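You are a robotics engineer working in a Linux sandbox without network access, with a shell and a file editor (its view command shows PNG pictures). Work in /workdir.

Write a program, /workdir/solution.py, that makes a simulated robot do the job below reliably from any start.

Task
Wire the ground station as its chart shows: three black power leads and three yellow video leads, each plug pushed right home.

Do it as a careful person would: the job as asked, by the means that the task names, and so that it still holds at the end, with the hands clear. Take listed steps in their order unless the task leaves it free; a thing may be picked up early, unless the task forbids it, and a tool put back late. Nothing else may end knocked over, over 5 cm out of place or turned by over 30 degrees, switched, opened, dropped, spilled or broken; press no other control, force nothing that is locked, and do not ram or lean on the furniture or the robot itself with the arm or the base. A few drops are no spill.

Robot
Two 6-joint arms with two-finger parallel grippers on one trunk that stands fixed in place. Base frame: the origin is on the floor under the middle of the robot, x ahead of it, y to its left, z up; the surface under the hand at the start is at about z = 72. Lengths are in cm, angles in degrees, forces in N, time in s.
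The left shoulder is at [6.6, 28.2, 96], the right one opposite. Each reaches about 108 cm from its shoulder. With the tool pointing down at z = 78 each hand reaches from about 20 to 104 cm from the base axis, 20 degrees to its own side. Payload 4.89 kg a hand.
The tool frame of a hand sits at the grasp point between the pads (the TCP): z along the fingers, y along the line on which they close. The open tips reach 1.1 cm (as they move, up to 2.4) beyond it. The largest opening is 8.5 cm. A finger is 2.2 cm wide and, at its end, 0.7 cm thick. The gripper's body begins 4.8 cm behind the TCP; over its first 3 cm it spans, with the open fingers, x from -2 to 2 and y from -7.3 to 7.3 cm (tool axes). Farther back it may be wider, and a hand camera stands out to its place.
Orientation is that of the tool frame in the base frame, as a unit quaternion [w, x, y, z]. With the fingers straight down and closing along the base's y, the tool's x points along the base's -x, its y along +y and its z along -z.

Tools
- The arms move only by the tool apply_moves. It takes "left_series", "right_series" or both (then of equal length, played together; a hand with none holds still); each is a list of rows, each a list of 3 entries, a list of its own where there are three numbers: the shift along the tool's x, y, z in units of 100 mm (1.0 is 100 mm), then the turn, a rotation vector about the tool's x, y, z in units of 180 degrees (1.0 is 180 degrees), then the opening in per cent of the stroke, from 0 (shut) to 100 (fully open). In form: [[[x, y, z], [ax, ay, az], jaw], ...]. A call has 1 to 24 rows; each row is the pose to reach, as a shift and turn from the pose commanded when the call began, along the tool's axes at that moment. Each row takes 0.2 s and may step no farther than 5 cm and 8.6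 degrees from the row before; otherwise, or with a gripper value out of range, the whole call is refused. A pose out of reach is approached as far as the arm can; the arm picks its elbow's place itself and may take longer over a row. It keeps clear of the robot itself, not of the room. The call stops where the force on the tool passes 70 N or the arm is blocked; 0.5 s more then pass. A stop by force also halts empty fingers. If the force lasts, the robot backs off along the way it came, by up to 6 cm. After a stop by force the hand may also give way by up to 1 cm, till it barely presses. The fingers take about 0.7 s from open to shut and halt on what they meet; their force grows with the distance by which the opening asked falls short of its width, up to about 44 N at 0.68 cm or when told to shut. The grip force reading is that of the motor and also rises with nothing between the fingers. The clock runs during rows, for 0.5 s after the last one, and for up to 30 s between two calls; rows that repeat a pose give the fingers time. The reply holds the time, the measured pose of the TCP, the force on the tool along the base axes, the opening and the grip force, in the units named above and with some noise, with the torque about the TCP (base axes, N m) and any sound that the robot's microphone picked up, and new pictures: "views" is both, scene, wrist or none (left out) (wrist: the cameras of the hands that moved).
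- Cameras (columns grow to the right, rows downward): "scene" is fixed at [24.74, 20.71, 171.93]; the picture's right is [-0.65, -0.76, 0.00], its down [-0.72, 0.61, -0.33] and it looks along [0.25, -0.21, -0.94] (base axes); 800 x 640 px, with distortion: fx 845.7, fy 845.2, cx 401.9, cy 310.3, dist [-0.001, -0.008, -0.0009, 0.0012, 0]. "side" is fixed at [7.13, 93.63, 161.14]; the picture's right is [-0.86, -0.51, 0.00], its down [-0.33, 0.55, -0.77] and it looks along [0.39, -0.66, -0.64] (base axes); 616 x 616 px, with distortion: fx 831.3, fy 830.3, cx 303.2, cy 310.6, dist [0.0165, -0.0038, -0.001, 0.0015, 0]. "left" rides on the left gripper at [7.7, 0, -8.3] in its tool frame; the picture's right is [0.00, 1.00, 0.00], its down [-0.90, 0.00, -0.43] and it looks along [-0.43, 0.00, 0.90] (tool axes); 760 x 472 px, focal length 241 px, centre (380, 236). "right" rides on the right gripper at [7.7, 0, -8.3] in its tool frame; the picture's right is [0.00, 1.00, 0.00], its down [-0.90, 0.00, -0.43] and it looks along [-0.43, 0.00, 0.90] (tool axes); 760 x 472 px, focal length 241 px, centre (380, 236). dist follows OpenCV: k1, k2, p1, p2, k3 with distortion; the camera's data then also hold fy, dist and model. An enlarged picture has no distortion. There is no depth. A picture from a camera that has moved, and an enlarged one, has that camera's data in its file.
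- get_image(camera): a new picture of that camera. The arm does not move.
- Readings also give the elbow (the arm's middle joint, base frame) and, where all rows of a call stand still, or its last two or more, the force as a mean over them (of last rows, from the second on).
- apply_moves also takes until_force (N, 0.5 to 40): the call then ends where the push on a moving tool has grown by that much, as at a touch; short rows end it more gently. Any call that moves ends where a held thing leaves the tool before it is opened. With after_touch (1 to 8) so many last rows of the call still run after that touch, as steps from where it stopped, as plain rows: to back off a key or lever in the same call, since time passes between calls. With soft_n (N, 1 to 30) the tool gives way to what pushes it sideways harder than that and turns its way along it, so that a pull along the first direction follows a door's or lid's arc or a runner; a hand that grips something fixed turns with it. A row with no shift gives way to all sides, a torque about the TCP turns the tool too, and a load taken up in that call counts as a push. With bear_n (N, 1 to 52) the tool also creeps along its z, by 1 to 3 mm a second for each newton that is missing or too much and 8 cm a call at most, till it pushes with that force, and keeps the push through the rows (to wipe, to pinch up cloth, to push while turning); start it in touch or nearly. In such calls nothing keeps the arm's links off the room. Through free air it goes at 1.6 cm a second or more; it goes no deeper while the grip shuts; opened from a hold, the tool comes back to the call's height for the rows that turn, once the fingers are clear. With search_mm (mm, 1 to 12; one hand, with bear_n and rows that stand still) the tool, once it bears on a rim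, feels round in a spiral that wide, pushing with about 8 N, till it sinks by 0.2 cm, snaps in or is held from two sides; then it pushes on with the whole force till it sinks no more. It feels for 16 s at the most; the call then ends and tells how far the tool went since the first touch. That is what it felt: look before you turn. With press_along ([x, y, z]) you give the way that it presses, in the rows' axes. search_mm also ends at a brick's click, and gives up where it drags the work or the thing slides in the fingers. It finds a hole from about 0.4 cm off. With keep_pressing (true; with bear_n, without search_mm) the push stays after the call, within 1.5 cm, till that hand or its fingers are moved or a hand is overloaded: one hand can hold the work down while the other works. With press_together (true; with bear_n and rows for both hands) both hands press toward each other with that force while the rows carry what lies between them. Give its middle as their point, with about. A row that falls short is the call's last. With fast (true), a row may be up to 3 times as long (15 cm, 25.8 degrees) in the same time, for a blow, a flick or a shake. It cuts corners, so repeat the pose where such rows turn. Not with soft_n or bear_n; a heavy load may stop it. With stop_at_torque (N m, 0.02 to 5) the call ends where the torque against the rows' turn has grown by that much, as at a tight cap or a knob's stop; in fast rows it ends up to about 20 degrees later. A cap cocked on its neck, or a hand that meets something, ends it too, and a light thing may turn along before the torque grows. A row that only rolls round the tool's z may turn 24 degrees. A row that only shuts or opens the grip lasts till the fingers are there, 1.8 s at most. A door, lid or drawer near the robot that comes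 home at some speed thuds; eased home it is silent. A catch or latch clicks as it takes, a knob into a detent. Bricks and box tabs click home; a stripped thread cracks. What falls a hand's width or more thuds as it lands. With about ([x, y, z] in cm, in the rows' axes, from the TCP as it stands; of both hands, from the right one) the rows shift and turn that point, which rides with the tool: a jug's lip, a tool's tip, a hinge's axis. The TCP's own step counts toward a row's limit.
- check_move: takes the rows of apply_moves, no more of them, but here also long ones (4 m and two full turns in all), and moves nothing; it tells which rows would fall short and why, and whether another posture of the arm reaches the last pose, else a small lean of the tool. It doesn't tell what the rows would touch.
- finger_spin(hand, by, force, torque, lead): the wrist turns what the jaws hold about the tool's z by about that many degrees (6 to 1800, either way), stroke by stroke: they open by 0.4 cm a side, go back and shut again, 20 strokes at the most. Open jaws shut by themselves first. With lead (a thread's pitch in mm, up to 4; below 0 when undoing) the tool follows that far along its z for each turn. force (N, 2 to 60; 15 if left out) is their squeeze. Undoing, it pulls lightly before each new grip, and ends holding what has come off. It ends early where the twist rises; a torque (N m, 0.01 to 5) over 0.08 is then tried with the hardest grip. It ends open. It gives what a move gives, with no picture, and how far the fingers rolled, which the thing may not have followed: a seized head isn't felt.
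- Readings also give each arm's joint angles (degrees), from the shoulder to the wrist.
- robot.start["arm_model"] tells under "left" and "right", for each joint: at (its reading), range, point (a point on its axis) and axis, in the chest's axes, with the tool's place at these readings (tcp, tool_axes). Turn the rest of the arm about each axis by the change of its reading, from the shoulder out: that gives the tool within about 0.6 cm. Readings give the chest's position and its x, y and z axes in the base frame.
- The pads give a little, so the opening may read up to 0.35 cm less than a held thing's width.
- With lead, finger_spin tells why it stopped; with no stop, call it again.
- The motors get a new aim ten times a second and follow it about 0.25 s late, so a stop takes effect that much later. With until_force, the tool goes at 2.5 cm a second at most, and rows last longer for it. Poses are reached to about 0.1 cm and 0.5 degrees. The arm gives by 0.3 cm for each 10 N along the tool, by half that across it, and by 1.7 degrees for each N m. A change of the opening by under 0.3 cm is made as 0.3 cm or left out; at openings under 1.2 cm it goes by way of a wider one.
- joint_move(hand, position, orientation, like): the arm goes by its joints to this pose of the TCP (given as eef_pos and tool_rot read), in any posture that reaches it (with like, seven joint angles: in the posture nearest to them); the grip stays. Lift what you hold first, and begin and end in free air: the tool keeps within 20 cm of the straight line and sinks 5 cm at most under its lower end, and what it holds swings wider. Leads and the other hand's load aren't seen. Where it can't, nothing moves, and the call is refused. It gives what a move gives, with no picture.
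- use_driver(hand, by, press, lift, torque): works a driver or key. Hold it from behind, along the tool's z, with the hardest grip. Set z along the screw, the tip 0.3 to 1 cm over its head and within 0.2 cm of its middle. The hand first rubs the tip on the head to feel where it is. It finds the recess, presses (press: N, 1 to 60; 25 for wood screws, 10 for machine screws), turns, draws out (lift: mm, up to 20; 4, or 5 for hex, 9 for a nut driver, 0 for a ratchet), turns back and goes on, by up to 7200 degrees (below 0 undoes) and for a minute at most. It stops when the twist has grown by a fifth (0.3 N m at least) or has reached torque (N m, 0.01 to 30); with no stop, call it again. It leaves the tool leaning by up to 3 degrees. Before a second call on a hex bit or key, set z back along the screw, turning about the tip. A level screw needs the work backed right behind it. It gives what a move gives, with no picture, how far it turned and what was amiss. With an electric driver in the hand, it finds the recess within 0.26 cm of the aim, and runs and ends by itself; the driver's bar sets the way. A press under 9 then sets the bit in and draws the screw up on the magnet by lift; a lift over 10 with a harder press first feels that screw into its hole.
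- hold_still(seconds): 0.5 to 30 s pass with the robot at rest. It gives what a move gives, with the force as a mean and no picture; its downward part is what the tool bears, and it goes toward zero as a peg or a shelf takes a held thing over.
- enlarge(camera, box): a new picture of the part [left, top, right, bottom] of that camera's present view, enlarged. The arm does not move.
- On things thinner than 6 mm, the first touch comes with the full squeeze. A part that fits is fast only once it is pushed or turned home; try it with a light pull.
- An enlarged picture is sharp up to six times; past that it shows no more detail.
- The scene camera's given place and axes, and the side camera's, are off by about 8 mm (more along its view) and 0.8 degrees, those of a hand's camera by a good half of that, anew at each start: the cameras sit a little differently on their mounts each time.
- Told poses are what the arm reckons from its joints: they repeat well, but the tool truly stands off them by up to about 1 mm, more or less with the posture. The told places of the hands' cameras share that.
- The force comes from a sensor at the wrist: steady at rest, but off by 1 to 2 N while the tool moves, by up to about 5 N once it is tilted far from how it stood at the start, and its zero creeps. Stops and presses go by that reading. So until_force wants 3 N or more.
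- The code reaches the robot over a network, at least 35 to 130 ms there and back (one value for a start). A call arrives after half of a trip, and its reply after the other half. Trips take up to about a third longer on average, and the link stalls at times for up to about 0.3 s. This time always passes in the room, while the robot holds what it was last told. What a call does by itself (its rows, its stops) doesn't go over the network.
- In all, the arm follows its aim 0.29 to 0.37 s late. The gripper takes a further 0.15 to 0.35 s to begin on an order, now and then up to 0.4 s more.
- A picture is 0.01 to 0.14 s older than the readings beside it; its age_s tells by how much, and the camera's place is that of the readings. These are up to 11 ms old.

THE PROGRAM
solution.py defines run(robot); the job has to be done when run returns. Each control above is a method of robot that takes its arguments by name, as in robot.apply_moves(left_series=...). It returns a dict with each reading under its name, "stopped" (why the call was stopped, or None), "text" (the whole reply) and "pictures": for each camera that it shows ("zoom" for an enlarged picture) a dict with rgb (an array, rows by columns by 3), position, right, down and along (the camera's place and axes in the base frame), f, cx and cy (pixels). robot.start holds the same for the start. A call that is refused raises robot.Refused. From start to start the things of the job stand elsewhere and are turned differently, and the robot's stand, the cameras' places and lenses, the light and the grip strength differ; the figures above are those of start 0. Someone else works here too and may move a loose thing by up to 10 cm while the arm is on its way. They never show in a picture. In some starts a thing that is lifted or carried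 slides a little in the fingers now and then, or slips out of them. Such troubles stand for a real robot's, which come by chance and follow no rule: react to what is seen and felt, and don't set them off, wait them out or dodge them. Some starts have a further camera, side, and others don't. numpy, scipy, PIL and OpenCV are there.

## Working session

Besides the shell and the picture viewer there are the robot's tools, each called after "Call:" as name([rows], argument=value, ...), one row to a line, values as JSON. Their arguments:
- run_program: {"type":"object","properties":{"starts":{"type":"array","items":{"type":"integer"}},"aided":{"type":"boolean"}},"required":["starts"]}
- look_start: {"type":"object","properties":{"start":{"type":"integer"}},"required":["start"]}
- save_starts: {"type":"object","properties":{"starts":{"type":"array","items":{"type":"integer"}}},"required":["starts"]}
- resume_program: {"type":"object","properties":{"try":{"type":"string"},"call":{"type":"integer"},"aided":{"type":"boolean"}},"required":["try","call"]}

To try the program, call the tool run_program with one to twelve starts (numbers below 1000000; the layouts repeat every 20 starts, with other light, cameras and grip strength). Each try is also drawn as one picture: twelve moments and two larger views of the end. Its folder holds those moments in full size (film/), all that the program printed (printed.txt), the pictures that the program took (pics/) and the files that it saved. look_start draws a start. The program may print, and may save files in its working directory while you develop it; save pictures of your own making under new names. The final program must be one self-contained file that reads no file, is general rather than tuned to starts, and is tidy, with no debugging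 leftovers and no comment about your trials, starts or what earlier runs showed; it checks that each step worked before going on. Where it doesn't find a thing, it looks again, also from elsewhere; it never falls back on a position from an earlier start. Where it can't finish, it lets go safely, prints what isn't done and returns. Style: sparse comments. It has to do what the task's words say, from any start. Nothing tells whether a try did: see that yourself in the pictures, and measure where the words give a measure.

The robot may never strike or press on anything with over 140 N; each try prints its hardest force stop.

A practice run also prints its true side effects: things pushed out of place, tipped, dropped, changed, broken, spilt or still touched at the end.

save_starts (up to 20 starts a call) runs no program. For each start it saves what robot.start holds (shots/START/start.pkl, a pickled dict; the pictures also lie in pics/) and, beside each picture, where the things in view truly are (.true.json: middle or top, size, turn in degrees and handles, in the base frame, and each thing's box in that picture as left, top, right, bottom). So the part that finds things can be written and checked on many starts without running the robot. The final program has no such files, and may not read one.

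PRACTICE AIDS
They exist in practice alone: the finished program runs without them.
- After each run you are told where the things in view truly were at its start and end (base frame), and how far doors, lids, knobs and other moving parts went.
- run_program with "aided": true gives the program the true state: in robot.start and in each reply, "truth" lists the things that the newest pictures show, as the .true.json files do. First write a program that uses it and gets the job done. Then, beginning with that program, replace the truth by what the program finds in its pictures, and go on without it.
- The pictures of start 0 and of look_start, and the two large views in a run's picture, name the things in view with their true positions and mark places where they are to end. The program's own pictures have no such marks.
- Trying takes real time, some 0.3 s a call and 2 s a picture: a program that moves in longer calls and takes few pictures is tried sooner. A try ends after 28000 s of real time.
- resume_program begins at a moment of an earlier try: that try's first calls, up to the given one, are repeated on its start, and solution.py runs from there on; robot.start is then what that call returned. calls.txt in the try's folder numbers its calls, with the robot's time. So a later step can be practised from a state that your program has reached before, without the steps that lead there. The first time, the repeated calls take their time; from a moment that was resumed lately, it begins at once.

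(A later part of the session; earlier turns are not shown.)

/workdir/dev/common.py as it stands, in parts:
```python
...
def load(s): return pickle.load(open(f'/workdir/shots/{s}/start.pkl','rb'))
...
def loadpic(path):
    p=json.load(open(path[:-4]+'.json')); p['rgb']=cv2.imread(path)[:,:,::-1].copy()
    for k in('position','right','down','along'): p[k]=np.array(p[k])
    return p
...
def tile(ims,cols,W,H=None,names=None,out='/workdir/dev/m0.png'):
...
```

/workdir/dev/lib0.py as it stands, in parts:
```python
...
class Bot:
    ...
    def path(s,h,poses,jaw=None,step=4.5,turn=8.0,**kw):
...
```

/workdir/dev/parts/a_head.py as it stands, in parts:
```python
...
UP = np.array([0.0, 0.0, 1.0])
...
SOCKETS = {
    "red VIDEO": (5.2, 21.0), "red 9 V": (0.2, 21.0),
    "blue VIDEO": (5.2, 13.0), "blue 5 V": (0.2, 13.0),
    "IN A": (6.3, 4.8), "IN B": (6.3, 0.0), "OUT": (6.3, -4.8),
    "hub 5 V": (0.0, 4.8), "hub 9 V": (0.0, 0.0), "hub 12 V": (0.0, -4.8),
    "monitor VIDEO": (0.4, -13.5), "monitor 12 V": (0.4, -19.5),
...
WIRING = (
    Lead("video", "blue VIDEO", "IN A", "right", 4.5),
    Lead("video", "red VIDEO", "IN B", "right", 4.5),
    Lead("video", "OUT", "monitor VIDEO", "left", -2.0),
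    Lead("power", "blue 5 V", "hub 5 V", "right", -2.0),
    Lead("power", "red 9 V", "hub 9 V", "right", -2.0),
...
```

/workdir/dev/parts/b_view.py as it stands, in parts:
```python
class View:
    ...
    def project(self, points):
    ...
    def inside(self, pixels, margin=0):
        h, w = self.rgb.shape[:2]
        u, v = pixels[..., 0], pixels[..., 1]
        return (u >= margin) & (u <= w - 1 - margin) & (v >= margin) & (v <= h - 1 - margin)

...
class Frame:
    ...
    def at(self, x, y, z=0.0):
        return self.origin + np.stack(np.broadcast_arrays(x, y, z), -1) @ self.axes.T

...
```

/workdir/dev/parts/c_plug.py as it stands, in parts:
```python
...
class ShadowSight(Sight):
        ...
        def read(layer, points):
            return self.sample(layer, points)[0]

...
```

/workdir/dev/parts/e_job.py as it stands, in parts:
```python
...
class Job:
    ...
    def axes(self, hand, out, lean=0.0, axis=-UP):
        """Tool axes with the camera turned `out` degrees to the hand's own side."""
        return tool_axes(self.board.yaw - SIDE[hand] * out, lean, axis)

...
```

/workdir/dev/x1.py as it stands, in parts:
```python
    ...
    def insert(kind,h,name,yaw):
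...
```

```bash
cd /workdir; cat > dev/chk.py <<'E'
import sys,glob; sys.path.insert(0,'dev')
from common import *
exec(''.join(open('dev/parts/'+f).read() for f in('a_head.py','b_view.py','c_board.py','c_plug.py')))
# hub 9 V place and the video lead missing from the truth list
R={201:((65.4,-0.5),1),203:((55.4,-10.5),2),204:((55.4,4.5),2),208:((70.4,4.5),2),209:((60.4,-0.5),1),212:((65.4,4.5),2),
   214:((65.4,-10.5),2),216:((55.4,-5.5),2),231:((55.4,-0.5),0),237:((65.4,9.5),1),226:((60.4,9.5),1),235:((65.4,-0.5),2)}
ims=[];names=[];ends=[]
for s,(o,k) in R.items():
    B=Frame([*o,75.4],0); pics=sorted(glob.glob(f'runs/027_start{s}/pics/*_zoom.png'))
    for nm in WIRING[k][1:3]:
        p=B.at(*SOCKETS[nm]); best=None
        for f in pics[::-1]:
            j=json.load(open(f[:-4]+'.json')); v=View({**j,'rgb':np.zeros((472,760,3))})
            if np.linalg.norm(v.place-p)<30 and (p-v.place)@v.axes[:,2]>3 and v.inside(v.project(np.array([p,p+2.6*UP])),25).all() and v.project(p)[1]<400: best=f; break
        v=View(loadpic(best)); u=v.project(p+1.3*UP).astype(int); w=int(v.focal[0]*3.2/np.linalg.norm(v.place-p))
        im=v.rgb.copy(); cv2.drawMarker(im,tuple(v.project(p).astype(int).tolist()),(255,0,255),cv2.MARKER_CROSS,8,1)
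        ims.append(cv2.resize(im[max(u[1]-w,0):u[1]+w,max(u[0]-w,0):u[0]+w],(300,300),interpolation=cv2.INTER_CUBIC)); names.append(f'{s} {nm} {best[-12:-9]}/{pics[-1][-12:-9]}')
    ends.append(cv2.imread(sorted(glob.glob(f'runs/027_start{s}/film/*'))[-1])[:,:,::-1])
tile(ims,6,300,300,names=names); tile(ends,3,640,400,names=list(R),out='dev/m1.png')
E
python dev/chk.py
```

```text
(no output)
```

View /workdir/dev/m0.png

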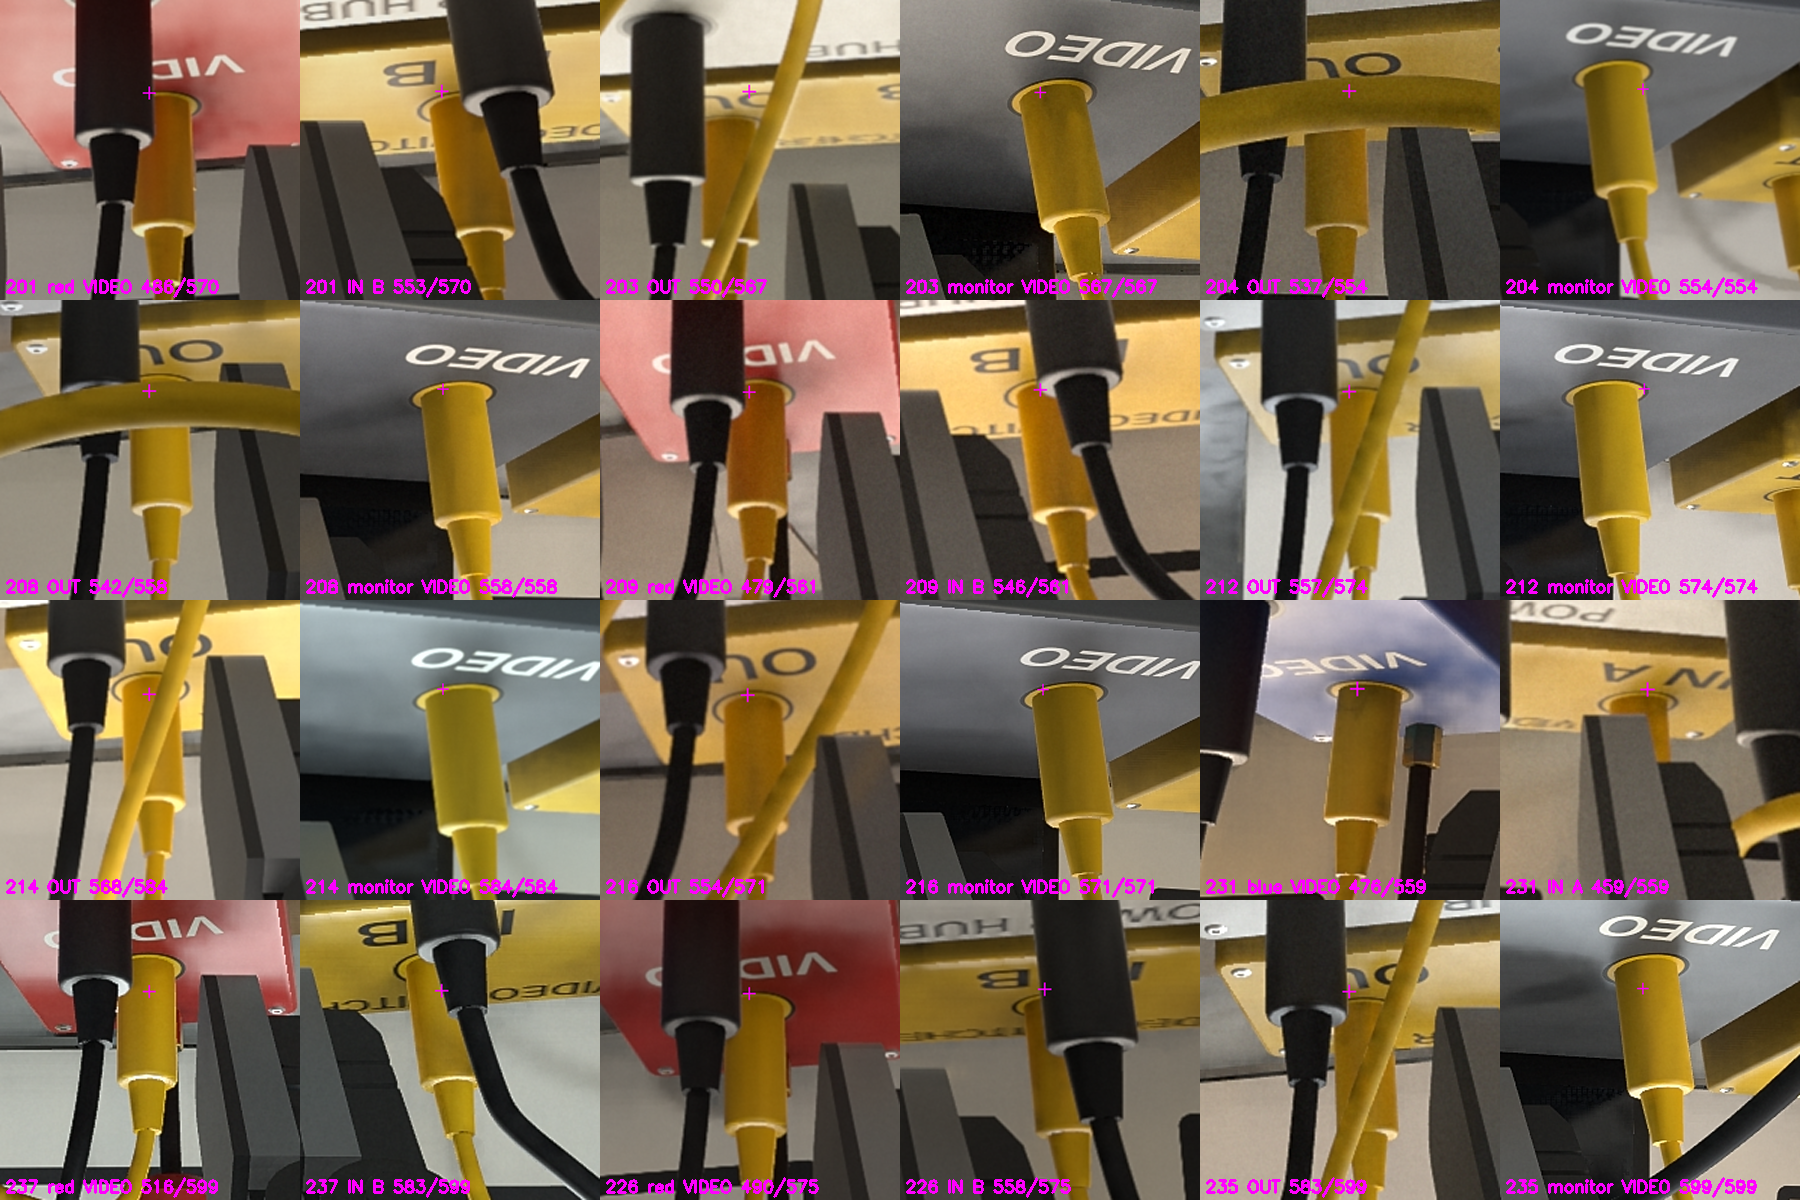

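View /workdir/dev/m1.png

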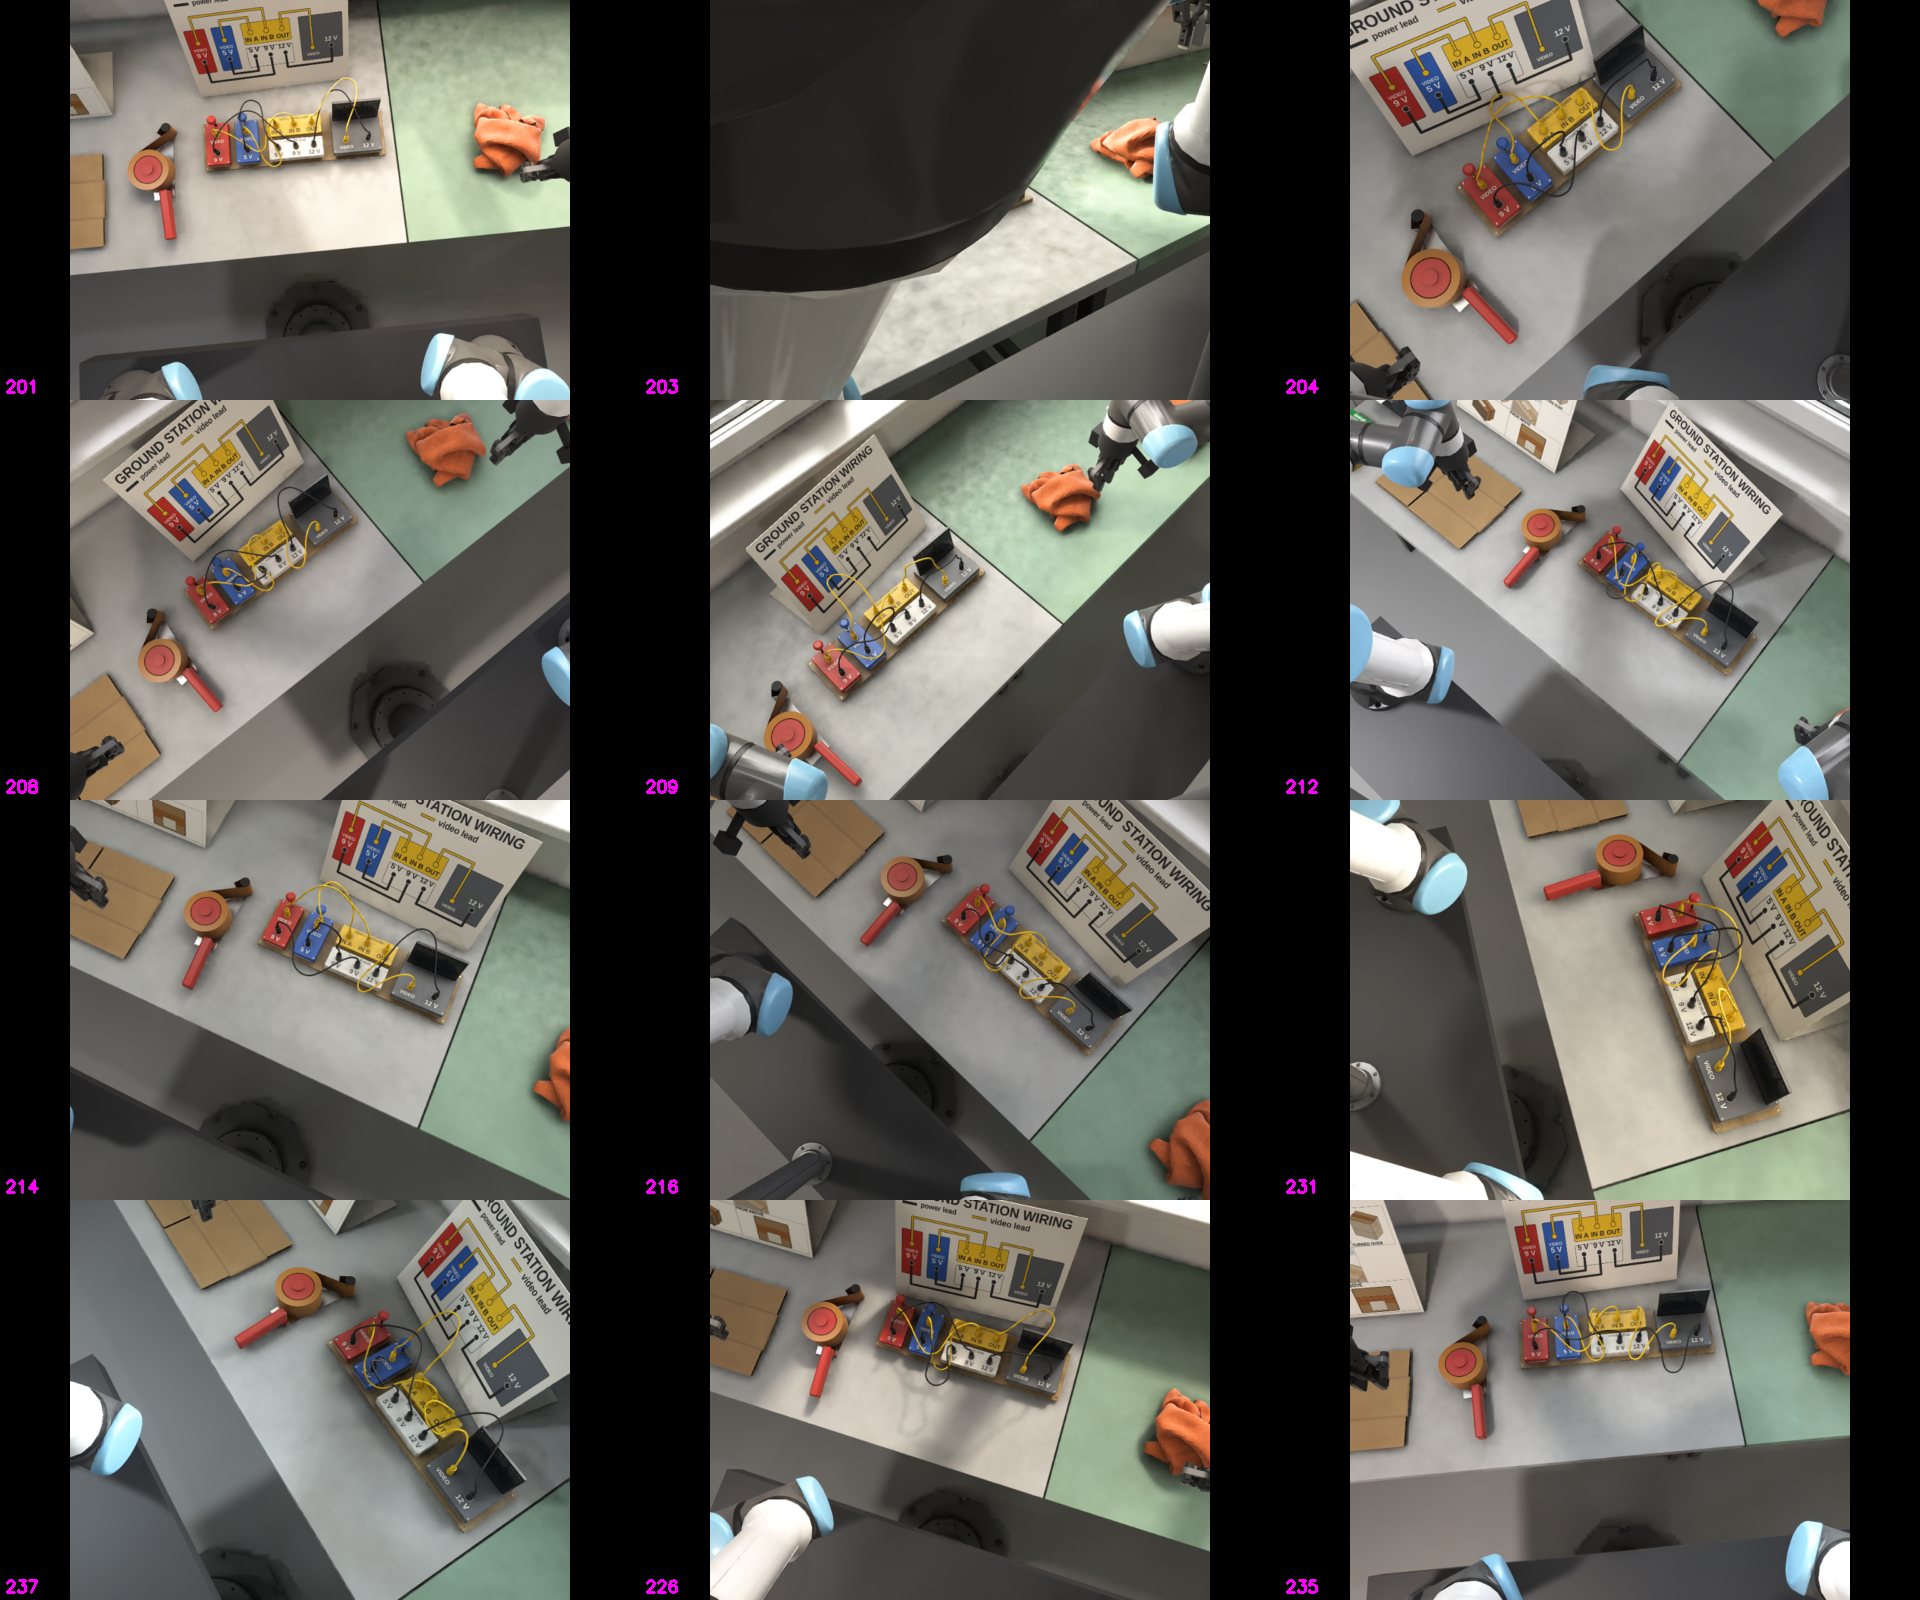

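Call:
run_program(starts=[48300,7162,90545,31427,66810,255073,812358,4099,530771,19946,70317,640884])

```text
start 48300: the program ran to its end; ended at 1147 s after 509 calls; force stops 0; side effects: none; picture: runs/028_start48300/film.png
truly, at the start (base frame, cm): power lead middle [39.0, 26.1, 72.3]; power plug middle [36.0, 16.3, 72.6], turned -159.0 degrees; power plug middle [39.1, 15.7, 72.6], turned -118.0 degrees; power lead middle [43.0, 12.2, 72.3]; power plug middle [43.3, 1.8, 72.6], turned -128.0 degrees; power plug middle [46.7, 2.5, 72.6], turned -30.0 degrees; power lead middle [54.3, 15.9, 72.2]; power plug middle [51.5, 6.2, 72.6], turned -103.0 degrees; power plug middle [54.8, 5.3, 72.6], turned -38.0 degrees; video lead middle [37.5, -11.2, 72.3]; video plug middle [35.3, -0.8, 72.6], turned -31.0 degrees; video plug middle [38.7, -0.6, 72.6], turned -143.0 degrees; video lead middle [43.7, -15.7, 72.3]; video plug middle [43.4, -5.1, 72.6], turned -42.0 degrees; video plug middle [46.8, -5.5, 72.6], turned -154.0 degrees; video lead middle [53.3, -12.7, 72.2]
truly, at the end (base frame, cm): power lead middle [65.8, -12.0, 82.3]; power plug middle [60.4, -5.3, 76.8], turned -70.0 degrees; power plug middle [60.8, -20.0, 76.8], turned 130.0 degrees; power lead middle [57.3, 10.0, 82.7]; power plug middle [60.4, -0.5, 76.8], turned 82.0 degrees; power plug middle [60.6, 20.5, 76.8], turned -66.0 degrees; power lead middle [58.3, 7.3, 86.0]; power plug middle [60.4, 4.3, 76.8], turned 93.0 degrees; power plug middle [60.6, 12.5, 76.8], turned -58.0 degrees; video lead middle [64.4, 9.8, 84.6]; video plug middle [65.6, 20.5, 76.6], turned 82.0 degrees; video plug middle [66.7, -0.5, 76.6], turned -97.0 degrees; video lead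 middle [59.9, -6.6, 78.9]; video plug middle [66.7, -5.3, 76.6], turned 97.0 degrees; video plug middle [60.8, -14.0, 76.6], turned -117.0 degrees; video lead middle [61.3, 7.0, 79.9]

start 7162: the program ran to its end; ended at 1183 s after 513 calls; force stops 0; side effects: none; picture: runs/028_start7162/film.png
truly, at the start (base frame, cm): power lead middle [49.7, 15.6, 72.4]; power plug middle [46.0, 6.0, 72.6], turned -13.0 degrees; power plug middle [49.1, 5.2, 72.6], turned -9.0 degrees; power lead middle [53.2, 12.8, 72.3]; power plug middle [52.9, 2.3, 72.6], turned -67.0 degrees; power plug middle [56.3, 2.8, 72.6], turned -98.0 degrees; power lead middle [64.0, 22.4, 72.2]; power plug middle [60.4, 12.8, 72.6], turned -52.0 degrees; power plug middle [63.7, 11.9, 72.6], turned -56.0 degrees; video lead middle [48.1, -16.8, 72.3]; video plug middle [45.1, -6.6, 72.6], turned -27.0 degrees; video plug middle [48.5, -6.2, 72.6], turned -139.0 degrees; video lead middle [54.0, -24.2, 72.3]; video plug middle [53.9, -13.6, 72.6], turned -43.0 degrees; video plug middle [57.2, -14.1, 72.6], turned -155.0 degrees; video lead middle [64.5, -8.8, 72.2]
truly, at the end (base frame, cm): power lead middle [76.0, -12.0, 82.0]; power plug middle [70.4, -5.3, 76.8], turned -67.0 degrees; power plug middle [70.9, -20.0, 76.8], turned 131.0 degrees; power lead middle [67.2, 10.0, 82.7]; power plug middle [70.4, -0.5, 76.8], turned 85.0 degrees; power plug middle [70.6, 20.5, 76.8], turned -67.0 degrees; power lead middle [69.4, 7.6, 86.5]; power plug middle [70.4, 4.3, 76.8], turned 94.0 degrees; power plug middle [70.6, 12.5, 76.8], turned -68.0 degrees; video lead middle [71.1, 7.0, 78.4]; video plug middle [75.6, 12.5, 76.6], turned 78.0 degrees;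 video plug middle [76.7, 4.3, 76.6], turned -95.0 degrees; video lead middle [78.4, -12.6, 82.6]; video plug middle [70.8, -14.0, 76.6], turned -106.0 degrees; video plug middle [76.7, -5.3, 76.6], turned 48.0 degrees; video lead middle [73.8, 9.4, 80.0]

start 90545: the program ran to its end; ended at 1491 s after 640 calls; force stops 0; side effects: none; picture: runs/028_start90545/film.png
truly, at the start (base frame, cm): power lead middle [50.7, 19.5, 72.3]; power plug middle [46.0, 9.8, 72.6], turned -20.0 degrees; power plug middle [49.5, 9.5, 72.6], turned -31.0 degrees; power lead middle [56.0, 26.1, 72.3]; power plug middle [53.0, 16.3, 72.7], turned 57.0 degrees; power plug middle [56.2, 15.7, 72.6], turned -29.0 degrees; power lead middle [60.0, 16.8, 72.2]; power plug middle [60.5, 6.2, 72.6], turned -121.0 degrees; power plug middle [63.6, 7.4, 72.6], turned 0.0 degrees; video lead middle [50.0, -14.7, 72.3]; video plug middle [45.5, -5.0, 72.6], turned 14.0 degrees; video plug middle [48.8, -4.2, 72.6], turned 16.0 degrees; video lead middle [50.4, -18.6, 72.5]; video plug middle [53.1, -8.0, 72.6], turned -16.0 degrees; video plug middle [57.8, -10.8, 72.6], turned -27.0 degrees; video lead middle [64.0, -17.6, 72.2]
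truly, at the end (base frame, cm): power lead middle [70.0, 15.2, 85.4]; power plug middle [70.4, 4.5, 76.8], turned 111.0 degrees; power plug middle [70.6, 25.5, 76.8], turned 175.0 degrees; power lead middle [75.8, -7.0, 82.6]; power plug middle [70.4, -0.3, 76.8], turned -62.0 degrees; power plug middle [70.8, -15.0, 76.8], turned 127.0 degrees; power lead middle [70.8, 12.9, 86.8]; power plug middle [70.4, 9.3, 76.8], turned 91.0 degrees; power plug middle [70.6, 17.5, 76.8], turned -88.0 degrees; video lead middle [77.9, 13.1, 86.6]; video plug middle [75.6, 17.5, 76.6], turned 65.0 degrees; video plug middle [76.7, 9.3, 76.6], turned -83.0 degrees; video lead middle [79.2, -6.4, 82.6]; video plug middle [70.8, -9.0, 76.6], turned 151.0 degrees; video plug middle [76.7, -0.3, 76.6], turned -121.0 degrees; video lead middle [72.3, 15.2, 78.8]
advance: the fingers did not close on one plug
advance: the fingers did not close on one plug
advance: the plug did not go into red 9 V

start 31427: the program ran to its end; ended at 1171 s after 511 calls; force stops 0; side effects: none; picture: runs/028_start31427/film.png
truly, at the start (base frame, cm): power lead middle [40.1, 10.3, 72.3]; power plug middle [40.9, 0.0, 72.6], turned -73.0 degrees; power plug middle [44.2, 0.8, 72.6], turned -79.0 degrees; power lead middle [48.7, 14.5, 72.3]; power plug middle [47.6, 4.2, 72.6], turned -84.0 degrees; power plug middle [51.0, 4.3, 72.6], turned -90.0 degrees; power lead middle [57.7, 9.3, 72.3]; power plug middle [56.8, -1.1, 72.6], turned -82.0 degrees; power plug middle [60.2, -0.8, 72.6], turned -88.0 degrees; video lead middle [40.9, -29.9, 72.3]; video plug middle [39.7, -19.3, 72.6], turned -37.0 degrees; video plug middle [43.1, -19.5, 72.6], turned -149.0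 degrees; video lead middle [50.6, -20.1, 72.3]; video plug middle [47.9, -9.9, 72.6], turned -28.0 degrees; video plug middle [51.3, -9.5, 72.6], turned -140.0 degrees; video lead middle [57.9, -20.2, 72.3]
truly, at the end (base frame, cm): power lead middle [62.0, 5.0, 81.7]; power plug middle [65.4, -5.5, 76.8], turned 75.0 degrees; power plug middle [65.6, 15.5, 76.8], turned -60.0 degrees; power lead middle [70.9, -17.0, 82.3]; power plug middle [65.4, -10.3, 76.8], turned -72.0 degrees; power plug middle [65.8, -25.0, 76.8], turned 131.0 degrees; power lead middle [64.1, 2.4, 86.4]; power plug middle [65.4, -0.7, 76.8], turned 92.0 degrees; power plug middle [65.6, 7.5, 76.8], turned -70.0 degrees; video lead middle [70.5, 3.3, 86.8]; video plug middle [70.6, 7.5, 76.6], turned 74.0 degrees; video plug middle [71.7, -0.7, 76.6], turned -94.0 degrees; video lead middle [67.6, 5.3, 79.0]; video plug middle [70.6, 15.5, 76.6], turned 97.0 degrees; video plug middle [71.7, -5.5, 76.6], turned -117.0 degrees; video lead middle [64.7, -11.6, 79.7]

start 66810: the program ran to its end; ended at 1216 s after 515 calls; force stops 0; side effects: none; picture: runs/028_start66810/film.png
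truly, at the start (base frame, cm): power lead middle [42.1, 21.5, 72.3]; power plug middle [41.3, 11.1, 72.6], turned -82.0 degrees; power plug middle [44.7, 11.4, 72.6], turned -88.0 degrees; power lead middle [52.6, 24.9, 72.3]; power plug middle [49.2, 15.0, 72.6], turned 180.0 degrees; power plug middle [52.6, 14.5, 72.6], turned -22.0 degrees; power lead middle [56.2, 13.4, 72.2]; power plug middle [57.0, 2.9, 72.6], turned -142.0 degrees; power plug middle [60.1, 4.2, 72.6], turned -41.0 degrees; video lead middle [52.4, -6.5, 72.6]; video plug middle [47.7, 2.8, 72.6], turned -47.0 degrees; video plug middle [50.9, 3.9, 72.6], turned -134.0 degrees; video lead middle [45.2, -14.7, 72.3]; video plug middle [47.5, -4.3, 72.6], turned -101.0 degrees; video plug middle [50.7, -5.6, 72.6], turned -36.0 degrees; video lead middle [58.3, -17.3, 72.2]
truly, at the end (base frame, cm): power lead middle [71.1, -11.9, 82.4]; power plug middle [65.4, -5.3, 76.8], turned -58.0 degrees; power plug middle [65.9, -20.0, 76.9], turned 121.0 degrees; power lead middle [69.7, 10.3, 82.6]; power plug middle [65.6, 20.5, 76.8], turned -69.0 degrees; power plug middle [65.4, -0.5, 76.8], turned 129.0 degrees; power lead middle [71.4, 7.8, 82.2]; power plug middle [65.4, 4.3, 76.8], turned 93.0 degrees; power plug middle [65.6, 12.5, 76.8], turned -93.0 degrees; video lead middle [66.0, 7.7, 78.6]; video plug middle [70.6, 12.5, 76.6], turned 92.0 degrees; video plug middle [71.7, 4.3, 76.6], turned -104.0 degrees; video lead middle [67.2, 9.8, 79.7]; video plug middle [70.6, 20.5, 76.6], turned 90.0 degrees; video plug middle [71.7, -0.5, 76.6], turned -108.0 degrees; video lead middle [65.0, -6.6, 79.1]

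start 255073: the program ran to its end; ended at 1177 s after 516 calls; force stops 0; side effects: none; picture: runs/028_start255073/film.png
truly, at the start (base frame, cm): power lead middle [52.6, 34.8, 72.3]; power plug middle [47.8, 25.6, 72.6], turned -87.0 degrees; power plug middle [51.1, 24.5, 72.6], turned -96.0 degrees; power lead middle [46.8, 22.7, 72.6]; power plug middle [48.7, 12.5, 72.6], turned 15.0 degrees; power plug middle [51.8, 13.8, 72.6], turned 19.0 degrees; power lead middle [58.9, 21.8, 72.3]; power plug middle [60.8, 11.6, 72.6], turned -67.0 degrees; power plug middle [64.0, 12.8, 72.6], turned -72.0 degrees; video lead middle [48.0, -8.2, 72.3]; video plug middle [45.2, 2.0, 72.6], turned -28.0 degrees; video plug middle [48.6, 2.4, 72.6], turned -140.0 degrees; video lead middle [54.5, -5.3, 72.3]; video plug middle [53.5, 5.3, 72.6], turned -38.0 degrees; video plug middle [56.9, 5.0, 72.6], turned -150.0 degrees; video lead middle [63.5, -5.3, 72.3]
truly, at the end (base frame, cm): power lead middle [75.9, -2.0, 82.3]; power plug middle [70.4, 4.7, 76.8], turned -69.0 degrees; power plug middle [70.8, -10.0, 76.8], turned 129.0 degrees; power lead middle [75.2, 20.2, 81.3]; power plug middle [70.6, 30.5, 76.8], turned -54.0 degrees; power plug middle [70.5, 9.5, 76.8], turned 137.0 degrees; power lead middle [68.4, 17.6, 86.2]; power plug middle [70.5, 14.3, 76.9], turned 92.0 degrees; power plug middle [70.6, 22.5, 76.8], turned -75.0 degrees; video lead middle [71.2, 17.4, 79.1]; video plug middle [75.6, 22.5, 76.6], turned 79.0 degrees; video plug middle [76.7, 14.3, 76.6], turned -87.0 degrees; video lead middle [72.3, 19.7, 80.0]; video plug middle [75.6, 30.5, 76.6], turned 103.0 degrees; video plug middle [76.7, 9.5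, 76.6], turned -122.0 degrees; video lead middle [70.0, 3.5, 79.1]

start 812358: the program ran to its end; ended at 1180 s after 516 calls; force stops 0; side effects: none; picture: runs/028_start812358/film.png
truly, at the start (base frame, cm): power lead middle [36.9, 24.4, 72.3]; power plug middle [35.4, 14.1, 72.6], turned -86.0 degrees; power plug middle [38.8, 14.2, 72.6], turned -91.0 degrees; power lead middle [42.4, 17.2, 72.3]; power plug middle [41.0, 6.8, 72.6], turned -85.0 degrees; power plug middle [44.4, 6.9, 72.6], turned -91.0 degrees; power lead middle [54.2, 27.1, 72.2]; power plug middle [51.1, 17.4, 72.6], turned -74.0 degrees; power plug middle [54.3, 16.6, 72.6], turned -42.0 degrees; video lead middle [47.4, 1.4, 72.2]; video plug middle [49.0, 8.2, 72.6], turned 12.0 degrees; video plug middle [52.1, 9.4, 72.6], turned -150.0 degrees; video lead middle [44.1, -14.4, 72.3]; video plug middle [42.0, -4.0, 72.6], turned -161.0 degrees; video plug middle [45.4, -3.8, 72.6], turned -98.0 degrees; video lead middle [54.0, -14.8, 72.2]
truly, at the end (base frame, cm): power lead middle [63.0, 15.4, 84.3]; power plug middle [60.4, 4.5, 76.8], turned 145.0 degrees; power plug middle [60.6, 25.5, 76.8], turned -121.0 degrees; power lead middle [65.9, -7.1, 82.0]; power plug middle [60.4, -0.3, 76.8], turned -70.0 degrees; power plug middle [60.8, -15.0, 76.8], turned 132.0 degrees; power lead middle [58.6, 12.4, 86.2]; power plug middle [60.4, 9.3, 76.8], turned 92.0 degrees; power plug middle [60.6, 17.5, 76.8], turned -62.0 degrees; video lead middle [63.5, 12.9, 79.2]; video plug middle [65.6, 17.5, 76.6], turned 171.0 degrees; video plug middle [66.7, 9.3, 76.6], turned -174.0 degrees; video lead middle [68.4, -7.6, 82.6]; video plug middle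 [60.8, -9.0, 76.6], turned -108.0 degrees; video plug middle [66.7, -0.3, 76.6], turned 51.0 degrees; video lead middle [63.5, 14.3, 79.4]

start 4099: the program ran to its end; ended at 1196 s after 527 calls; force stops 0; side effects: none; picture: runs/028_start4099/film.png
truly, at the start (base frame, cm): power lead middle [44.3, 14.5, 72.2]; power plug middle [45.3, 4.2, 72.6], turned 5.0 degrees; power plug middle [48.6, 5.1, 72.6], turned -5.0 degrees; power lead middle [51.6, 21.4, 72.3]; power plug middle [52.9, 11.1, 72.6], turned -99.0 degrees; power plug middle [56.2, 12.1, 72.6], turned 8.0 degrees; power lead middle [58.2, 12.1, 72.2]; power plug middle [56.8, 1.6, 72.6], turned -149.0 degrees; power plug middle [60.0, 2.8, 72.6], turned -19.0 degrees; video lead middle [44.7, -20.0, 72.3]; video plug middle [45.2, -9.4, 72.6], turned -60.0 degrees; video plug middle [48.5, -10.1, 72.6], turned -159.0 degrees; video lead middle [55.5, -19.0, 72.3]; video plug middle [52.9, -8.7, 72.6], turned -68.0 degrees; video plug middle [56.3, -8.4, 72.6], turned -101.0 degrees; video lead middle [61.5, -16.0, 72.3]
truly, at the end (base frame, cm): power lead middle [69.0, 9.9, 84.8]; power plug middle [70.4, -0.5, 76.8], turned 107.0 degrees; power plug middle [70.6, 20.5, 76.8], turned -85.0 degrees; power lead middle [66.1, -12.6, 82.7]; power plug middle [70.8, -20.0, 76.8], turned 91.0 degrees; power plug middle [70.4, -5.3, 76.8], turned -72.0 degrees; power lead middle [76.5, 7.6, 82.4]; power plug middle [70.6, 12.5, 76.8], turned -21.0 degrees; power plug middle [70.4, 4.3, 76.8], turned 60.0 degrees; video lead middle [72.4, -8.3, 86.4]; video plug middle [76.7, -5.3, 76.6], turned 71.0 degrees; video plug middle [70.8, -14.0, 76.6], turned -96.0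 degrees; video lead middle [71.2, 7.3, 78.8]; video plug middle [75.6, 12.5, 76.6], turned 100.0 degrees; video plug middle [76.7, 4.3, 76.6], turned -115.0 degrees; video lead middle [72.5, 9.7, 79.8]

start 530771: the program ran to its end; ended at 1184 s after 529 calls; force stops 0; side effects: none; picture: runs/028_start530771/film.png
truly, at the start (base frame, cm): power lead middle [32.7, 21.5, 72.3]; power plug middle [30.4, 11.3, 72.6], turned -90.0 degrees; power plug middle [33.8, 11.2, 72.6], turned -96.0 degrees; power lead middle [40.0, 13.9, 72.4]; power plug middle [35.3, 4.6, 72.6], turned 168.0 degrees; power plug middle [38.5, 3.7, 72.6], turned 156.0 degrees; power lead middle [43.1, 12.9, 72.3]; power plug middle [44.3, 2.6, 72.6], turned 11.0 degrees; power plug middle [47.4, 3.4, 72.6], turned 12.0 degrees; video lead middle [28.2, -22.0, 72.2]; video plug middle [31.7, -12.0, 72.6], turned 152.0 degrees; video plug middle [34.7, -13.6, 72.6], turned 149.0 degrees; video lead middle [35.2, -14.9, 72.3]; video plug middle [34.1, -4.3, 72.6], turned -98.0 degrees; video plug middle [37.5, -4.5, 72.6], turned -95.0 degrees; video lead middle [49.6, -23.5, 72.2]
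truly, at the end (base frame, cm): power lead middle [53.8, 9.9, 84.7]; power plug middle [55.4, -0.5, 76.8], turned 100.0 degrees; power plug middle [55.6, 20.5, 76.8], turned -80.0 degrees; power lead middle [59.2, -14.2, 83.9]; power plug middle [55.8, -20.0, 76.8], turned -123.0 degrees; power plug middle [55.4, -5.3, 76.8], turned 55.0 degrees; power lead middle [55.2, 7.6, 86.7]; power plug middle [55.4, 4.3, 76.8], turned 94.0 degrees; power plug middle [55.6, 12.5, 76.8], turned -76.0 degrees; video lead middle [59.4, -8.5, 86.3]; video plug middle [61.7, -5.3, 76.6], turned 72.0 degrees; video plug middle [55.8, -14.0, 76.6], turned -86.0 degrees; video lead middle [59.6, 9.7, 84.8]; video plug middle [60.6, 20.5, 76.6], turned 73.0 degrees; video plug middle [61.7, -0.5, 76.6], turned -105.0 degrees; video lead middle [57.3, 7.9, 78.7]

start 19946: the program ran to its end; ended at 1233 s after 545 calls; force stops 0; side effects: none; picture: runs/028_start19946/film.png
truly, at the start (base frame, cm): power lead middle [40.6, 30.1, 72.3]; power plug middle [36.9, 20.4, 72.6], turned 169.0 degrees; power plug middle [40.2, 19.7, 72.6], turned 170.0 degrees; power lead middle [43.8, 33.5, 72.3]; power plug middle [44.7, 23.1, 72.6], turned 156.0 degrees; power plug middle [48.0, 23.9, 72.6], turned -159.0 degrees; power lead middle [54.5, 30.6, 72.2]; power plug middle [52.1, 20.9, 72.6], turned -113.0 degrees; power plug middle [55.4, 20.0, 72.6], turned -21.0 degrees; video lead middle [45.7, 0.6, 72.4]; video plug middle [44.3, 11.4, 72.6], turned -1.0 degrees; video plug middle [47.7, 10.7, 72.6], turned 0.0 degrees; video lead middle [45.1, -6.6, 72.2]; video plug middle [42.9, 3.6, 72.6], turned -171.0 degrees; video plug middle [45.8, 4.1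, 72.6], turned -169.0 degrees; video lead middle [52.7, -13.4, 72.3]
truly, at the end (base frame, cm): power lead middle [64.8, 20.3, 81.4]; power plug middle [60.6, 30.5, 76.8], turned -61.0 degrees; power plug middle [60.4, 9.5, 76.8], turned 124.0 degrees; power lead middle [55.2, 17.3, 79.9]; power plug middle [60.4, 14.3, 76.9], turned 93.0 degrees; power plug middle [60.6, 22.4, 77.0], turned -73.0 degrees; power lead middle [57.4, -2.6, 79.6]; power plug middle [60.8, -10.0, 76.8], turned 12.0 degrees; power plug middle [60.4, 4.7, 76.8], turned -57.0 degrees; video lead middle [60.9, 17.3, 79.3]; video plug middle [65.6, 22.5, 76.6], turned 82.0 degrees; video plug middle [66.7, 14.3, 76.6], turned -104.0 degrees; video lead middle [68.5, -2.6, 82.5]; video plug middle [60.8, -4.0, 76.6], turned -106.0 degrees; video plug middle [66.7, 4.7, 76.6], turned 49.0 degrees; video lead middle [62.2, 19.7, 80.2]
advance: the lead was held back

start 70317: the program ran to its end; ended at 1193 s after 522 calls; force stops 0; side effects: none; picture: runs/028_start70317/film.png
truly, at the start (base frame, cm): power lead middle [41.3, 35.8, 72.3]; power plug middle [41.8, 25.4, 72.6], turned -75.0 degrees; power plug middle [45.1, 26.1, 72.6], turned -81.0 degrees; power lead middle [47.5, 35.2, 72.3]; power plug middle [49.3, 24.9, 72.6], turned -81.0 degrees; power plug middle [52.5, 26.1, 72.6], turned -73.0 degrees; power lead middle [58.6, 27.3, 72.2]; power plug middle [55.0, 17.7, 72.6], turned -52.0 degrees; power plug middle [58.3, 16.8, 72.6], turned -69.0 degrees; video lead middle [47.5, 2.8, 72.3]; video plug middle [42.7, 12.2, 72.6], turned -11.0 degrees; video plug middle [46.0, 13.3, 72.6], turned 0.0 degrees; video lead middle [54.8,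 -3.5, 72.3]; video plug middle [47.7, 4.3, 72.6], turned 133.0 degrees; video plug middle [50.6, 6.2, 72.6], turned -6.0 degrees; video lead middle [59.0, -4.5, 72.7]
truly, at the end (base frame, cm): power lead middle [69.3, 20.5, 83.1]; power plug middle [65.6, 30.5, 76.8], turned -70.0 degrees; power plug middle [65.4, 9.5, 76.8], turned 130.0 degrees; power lead middle [61.3, -2.6, 83.1]; power plug middle [65.8, -10.0, 76.8], turned 90.0 degrees; power plug middle [65.4, 4.7, 76.8], turned -69.0 degrees; power lead middle [63.0, 17.5, 85.9]; power plug middle [65.4, 14.3, 76.8], turned 87.0 degrees; power plug middle [65.6, 22.5, 76.8], turned -67.0 degrees; video lead middle [75.9, 17.8, 84.5]; video plug middle [70.6, 22.5, 76.6], turned 68.0 degrees; video plug middle [71.7, 14.3, 76.6], turned -86.0 degrees; video lead middle [67.0, 2.3, 85.9]; video plug middle [71.7, 4.7, 76.6], turned 79.0 degrees; video plug middle [65.8, -4.0, 76.6], turned -100.0 degrees; video lead middle [67.1, 20.0, 79.0]
advance: the fingers did not close on one plug

start 640884: the program ran to its end; ended at 1225 s after 519 calls; force stops 0; side effects: none; picture: runs/028_start640884/film.png
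truly, at the start (base frame, cm): power lead middle [37.2, 27.6, 72.4]; power plug middle [31.5, 18.8, 72.6], turned -21.0 degrees; power plug middle [34.8, 17.6, 72.6], turned -17.0 degrees; power lead middle [38.5, 21.1, 72.3]; power plug middle [38.5, 10.6, 72.6], turned -44.0 degrees; power plug middle [41.9, 11.3, 72.6], turned -92.0 degrees; power lead middle [48.1, 17.3, 72.3]; power plug middle [45.5, 7.2, 72.6], turned -92.0 degrees; power plug middle [48.9, 7.0, 72.6], turned -97.0 degrees; video lead middle [32.6, -3.8, 72.3]; video plug middle [30.8, 6.6, 72.6], turned -72.0 degrees; video plug middle [34.2, 6.7, 72.6], turned -172.0 degrees; video lead middle [38.0, -10.8, 72.4]; video plug middle [39.2, -0.4, 72.6], turned 178.0 degrees; video plug middle [42.6, -1.8, 72.7], turned -2.0 degrees; video lead middle [48.1, -11.7, 72.3]
truly, at the end (base frame, cm): power lead middle [53.7, 14.9, 84.7]; power plug middle [55.4, 4.5, 76.8], turned 99.0 degrees; power plug middle [55.6, 25.5, 76.8], turned -79.0 degrees; power lead middle [50.9, -7.6, 81.8]; power plug middle [55.8, -15.0, 76.8], turned 88.0 degrees; power plug middle [55.4, -0.3, 76.8], turned -70.0 degrees; power lead middle [54.7, 12.6, 86.6]; power plug middle [55.4, 9.3, 76.8], turned 94.0 degrees; power plug middle [55.6, 17.5, 76.8], turned -70.0 degrees; video lead middle [60.7, 13.4, 86.8]; video plug middle [60.6, 17.5, 76.6], turned 73.0 degrees; video plug middle [61.7, 9.3, 76.6], turned -93.0 degrees; video lead middle [65.1, 14.5, 80.0]; video plug middle [60.6, 25.5, 76.6], turned -134.0 degrees; video plug middle [61.7, 4.5, 76.6], turned 63.0 degrees; video lead middle [54.5, -1.6, 79.4]
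```

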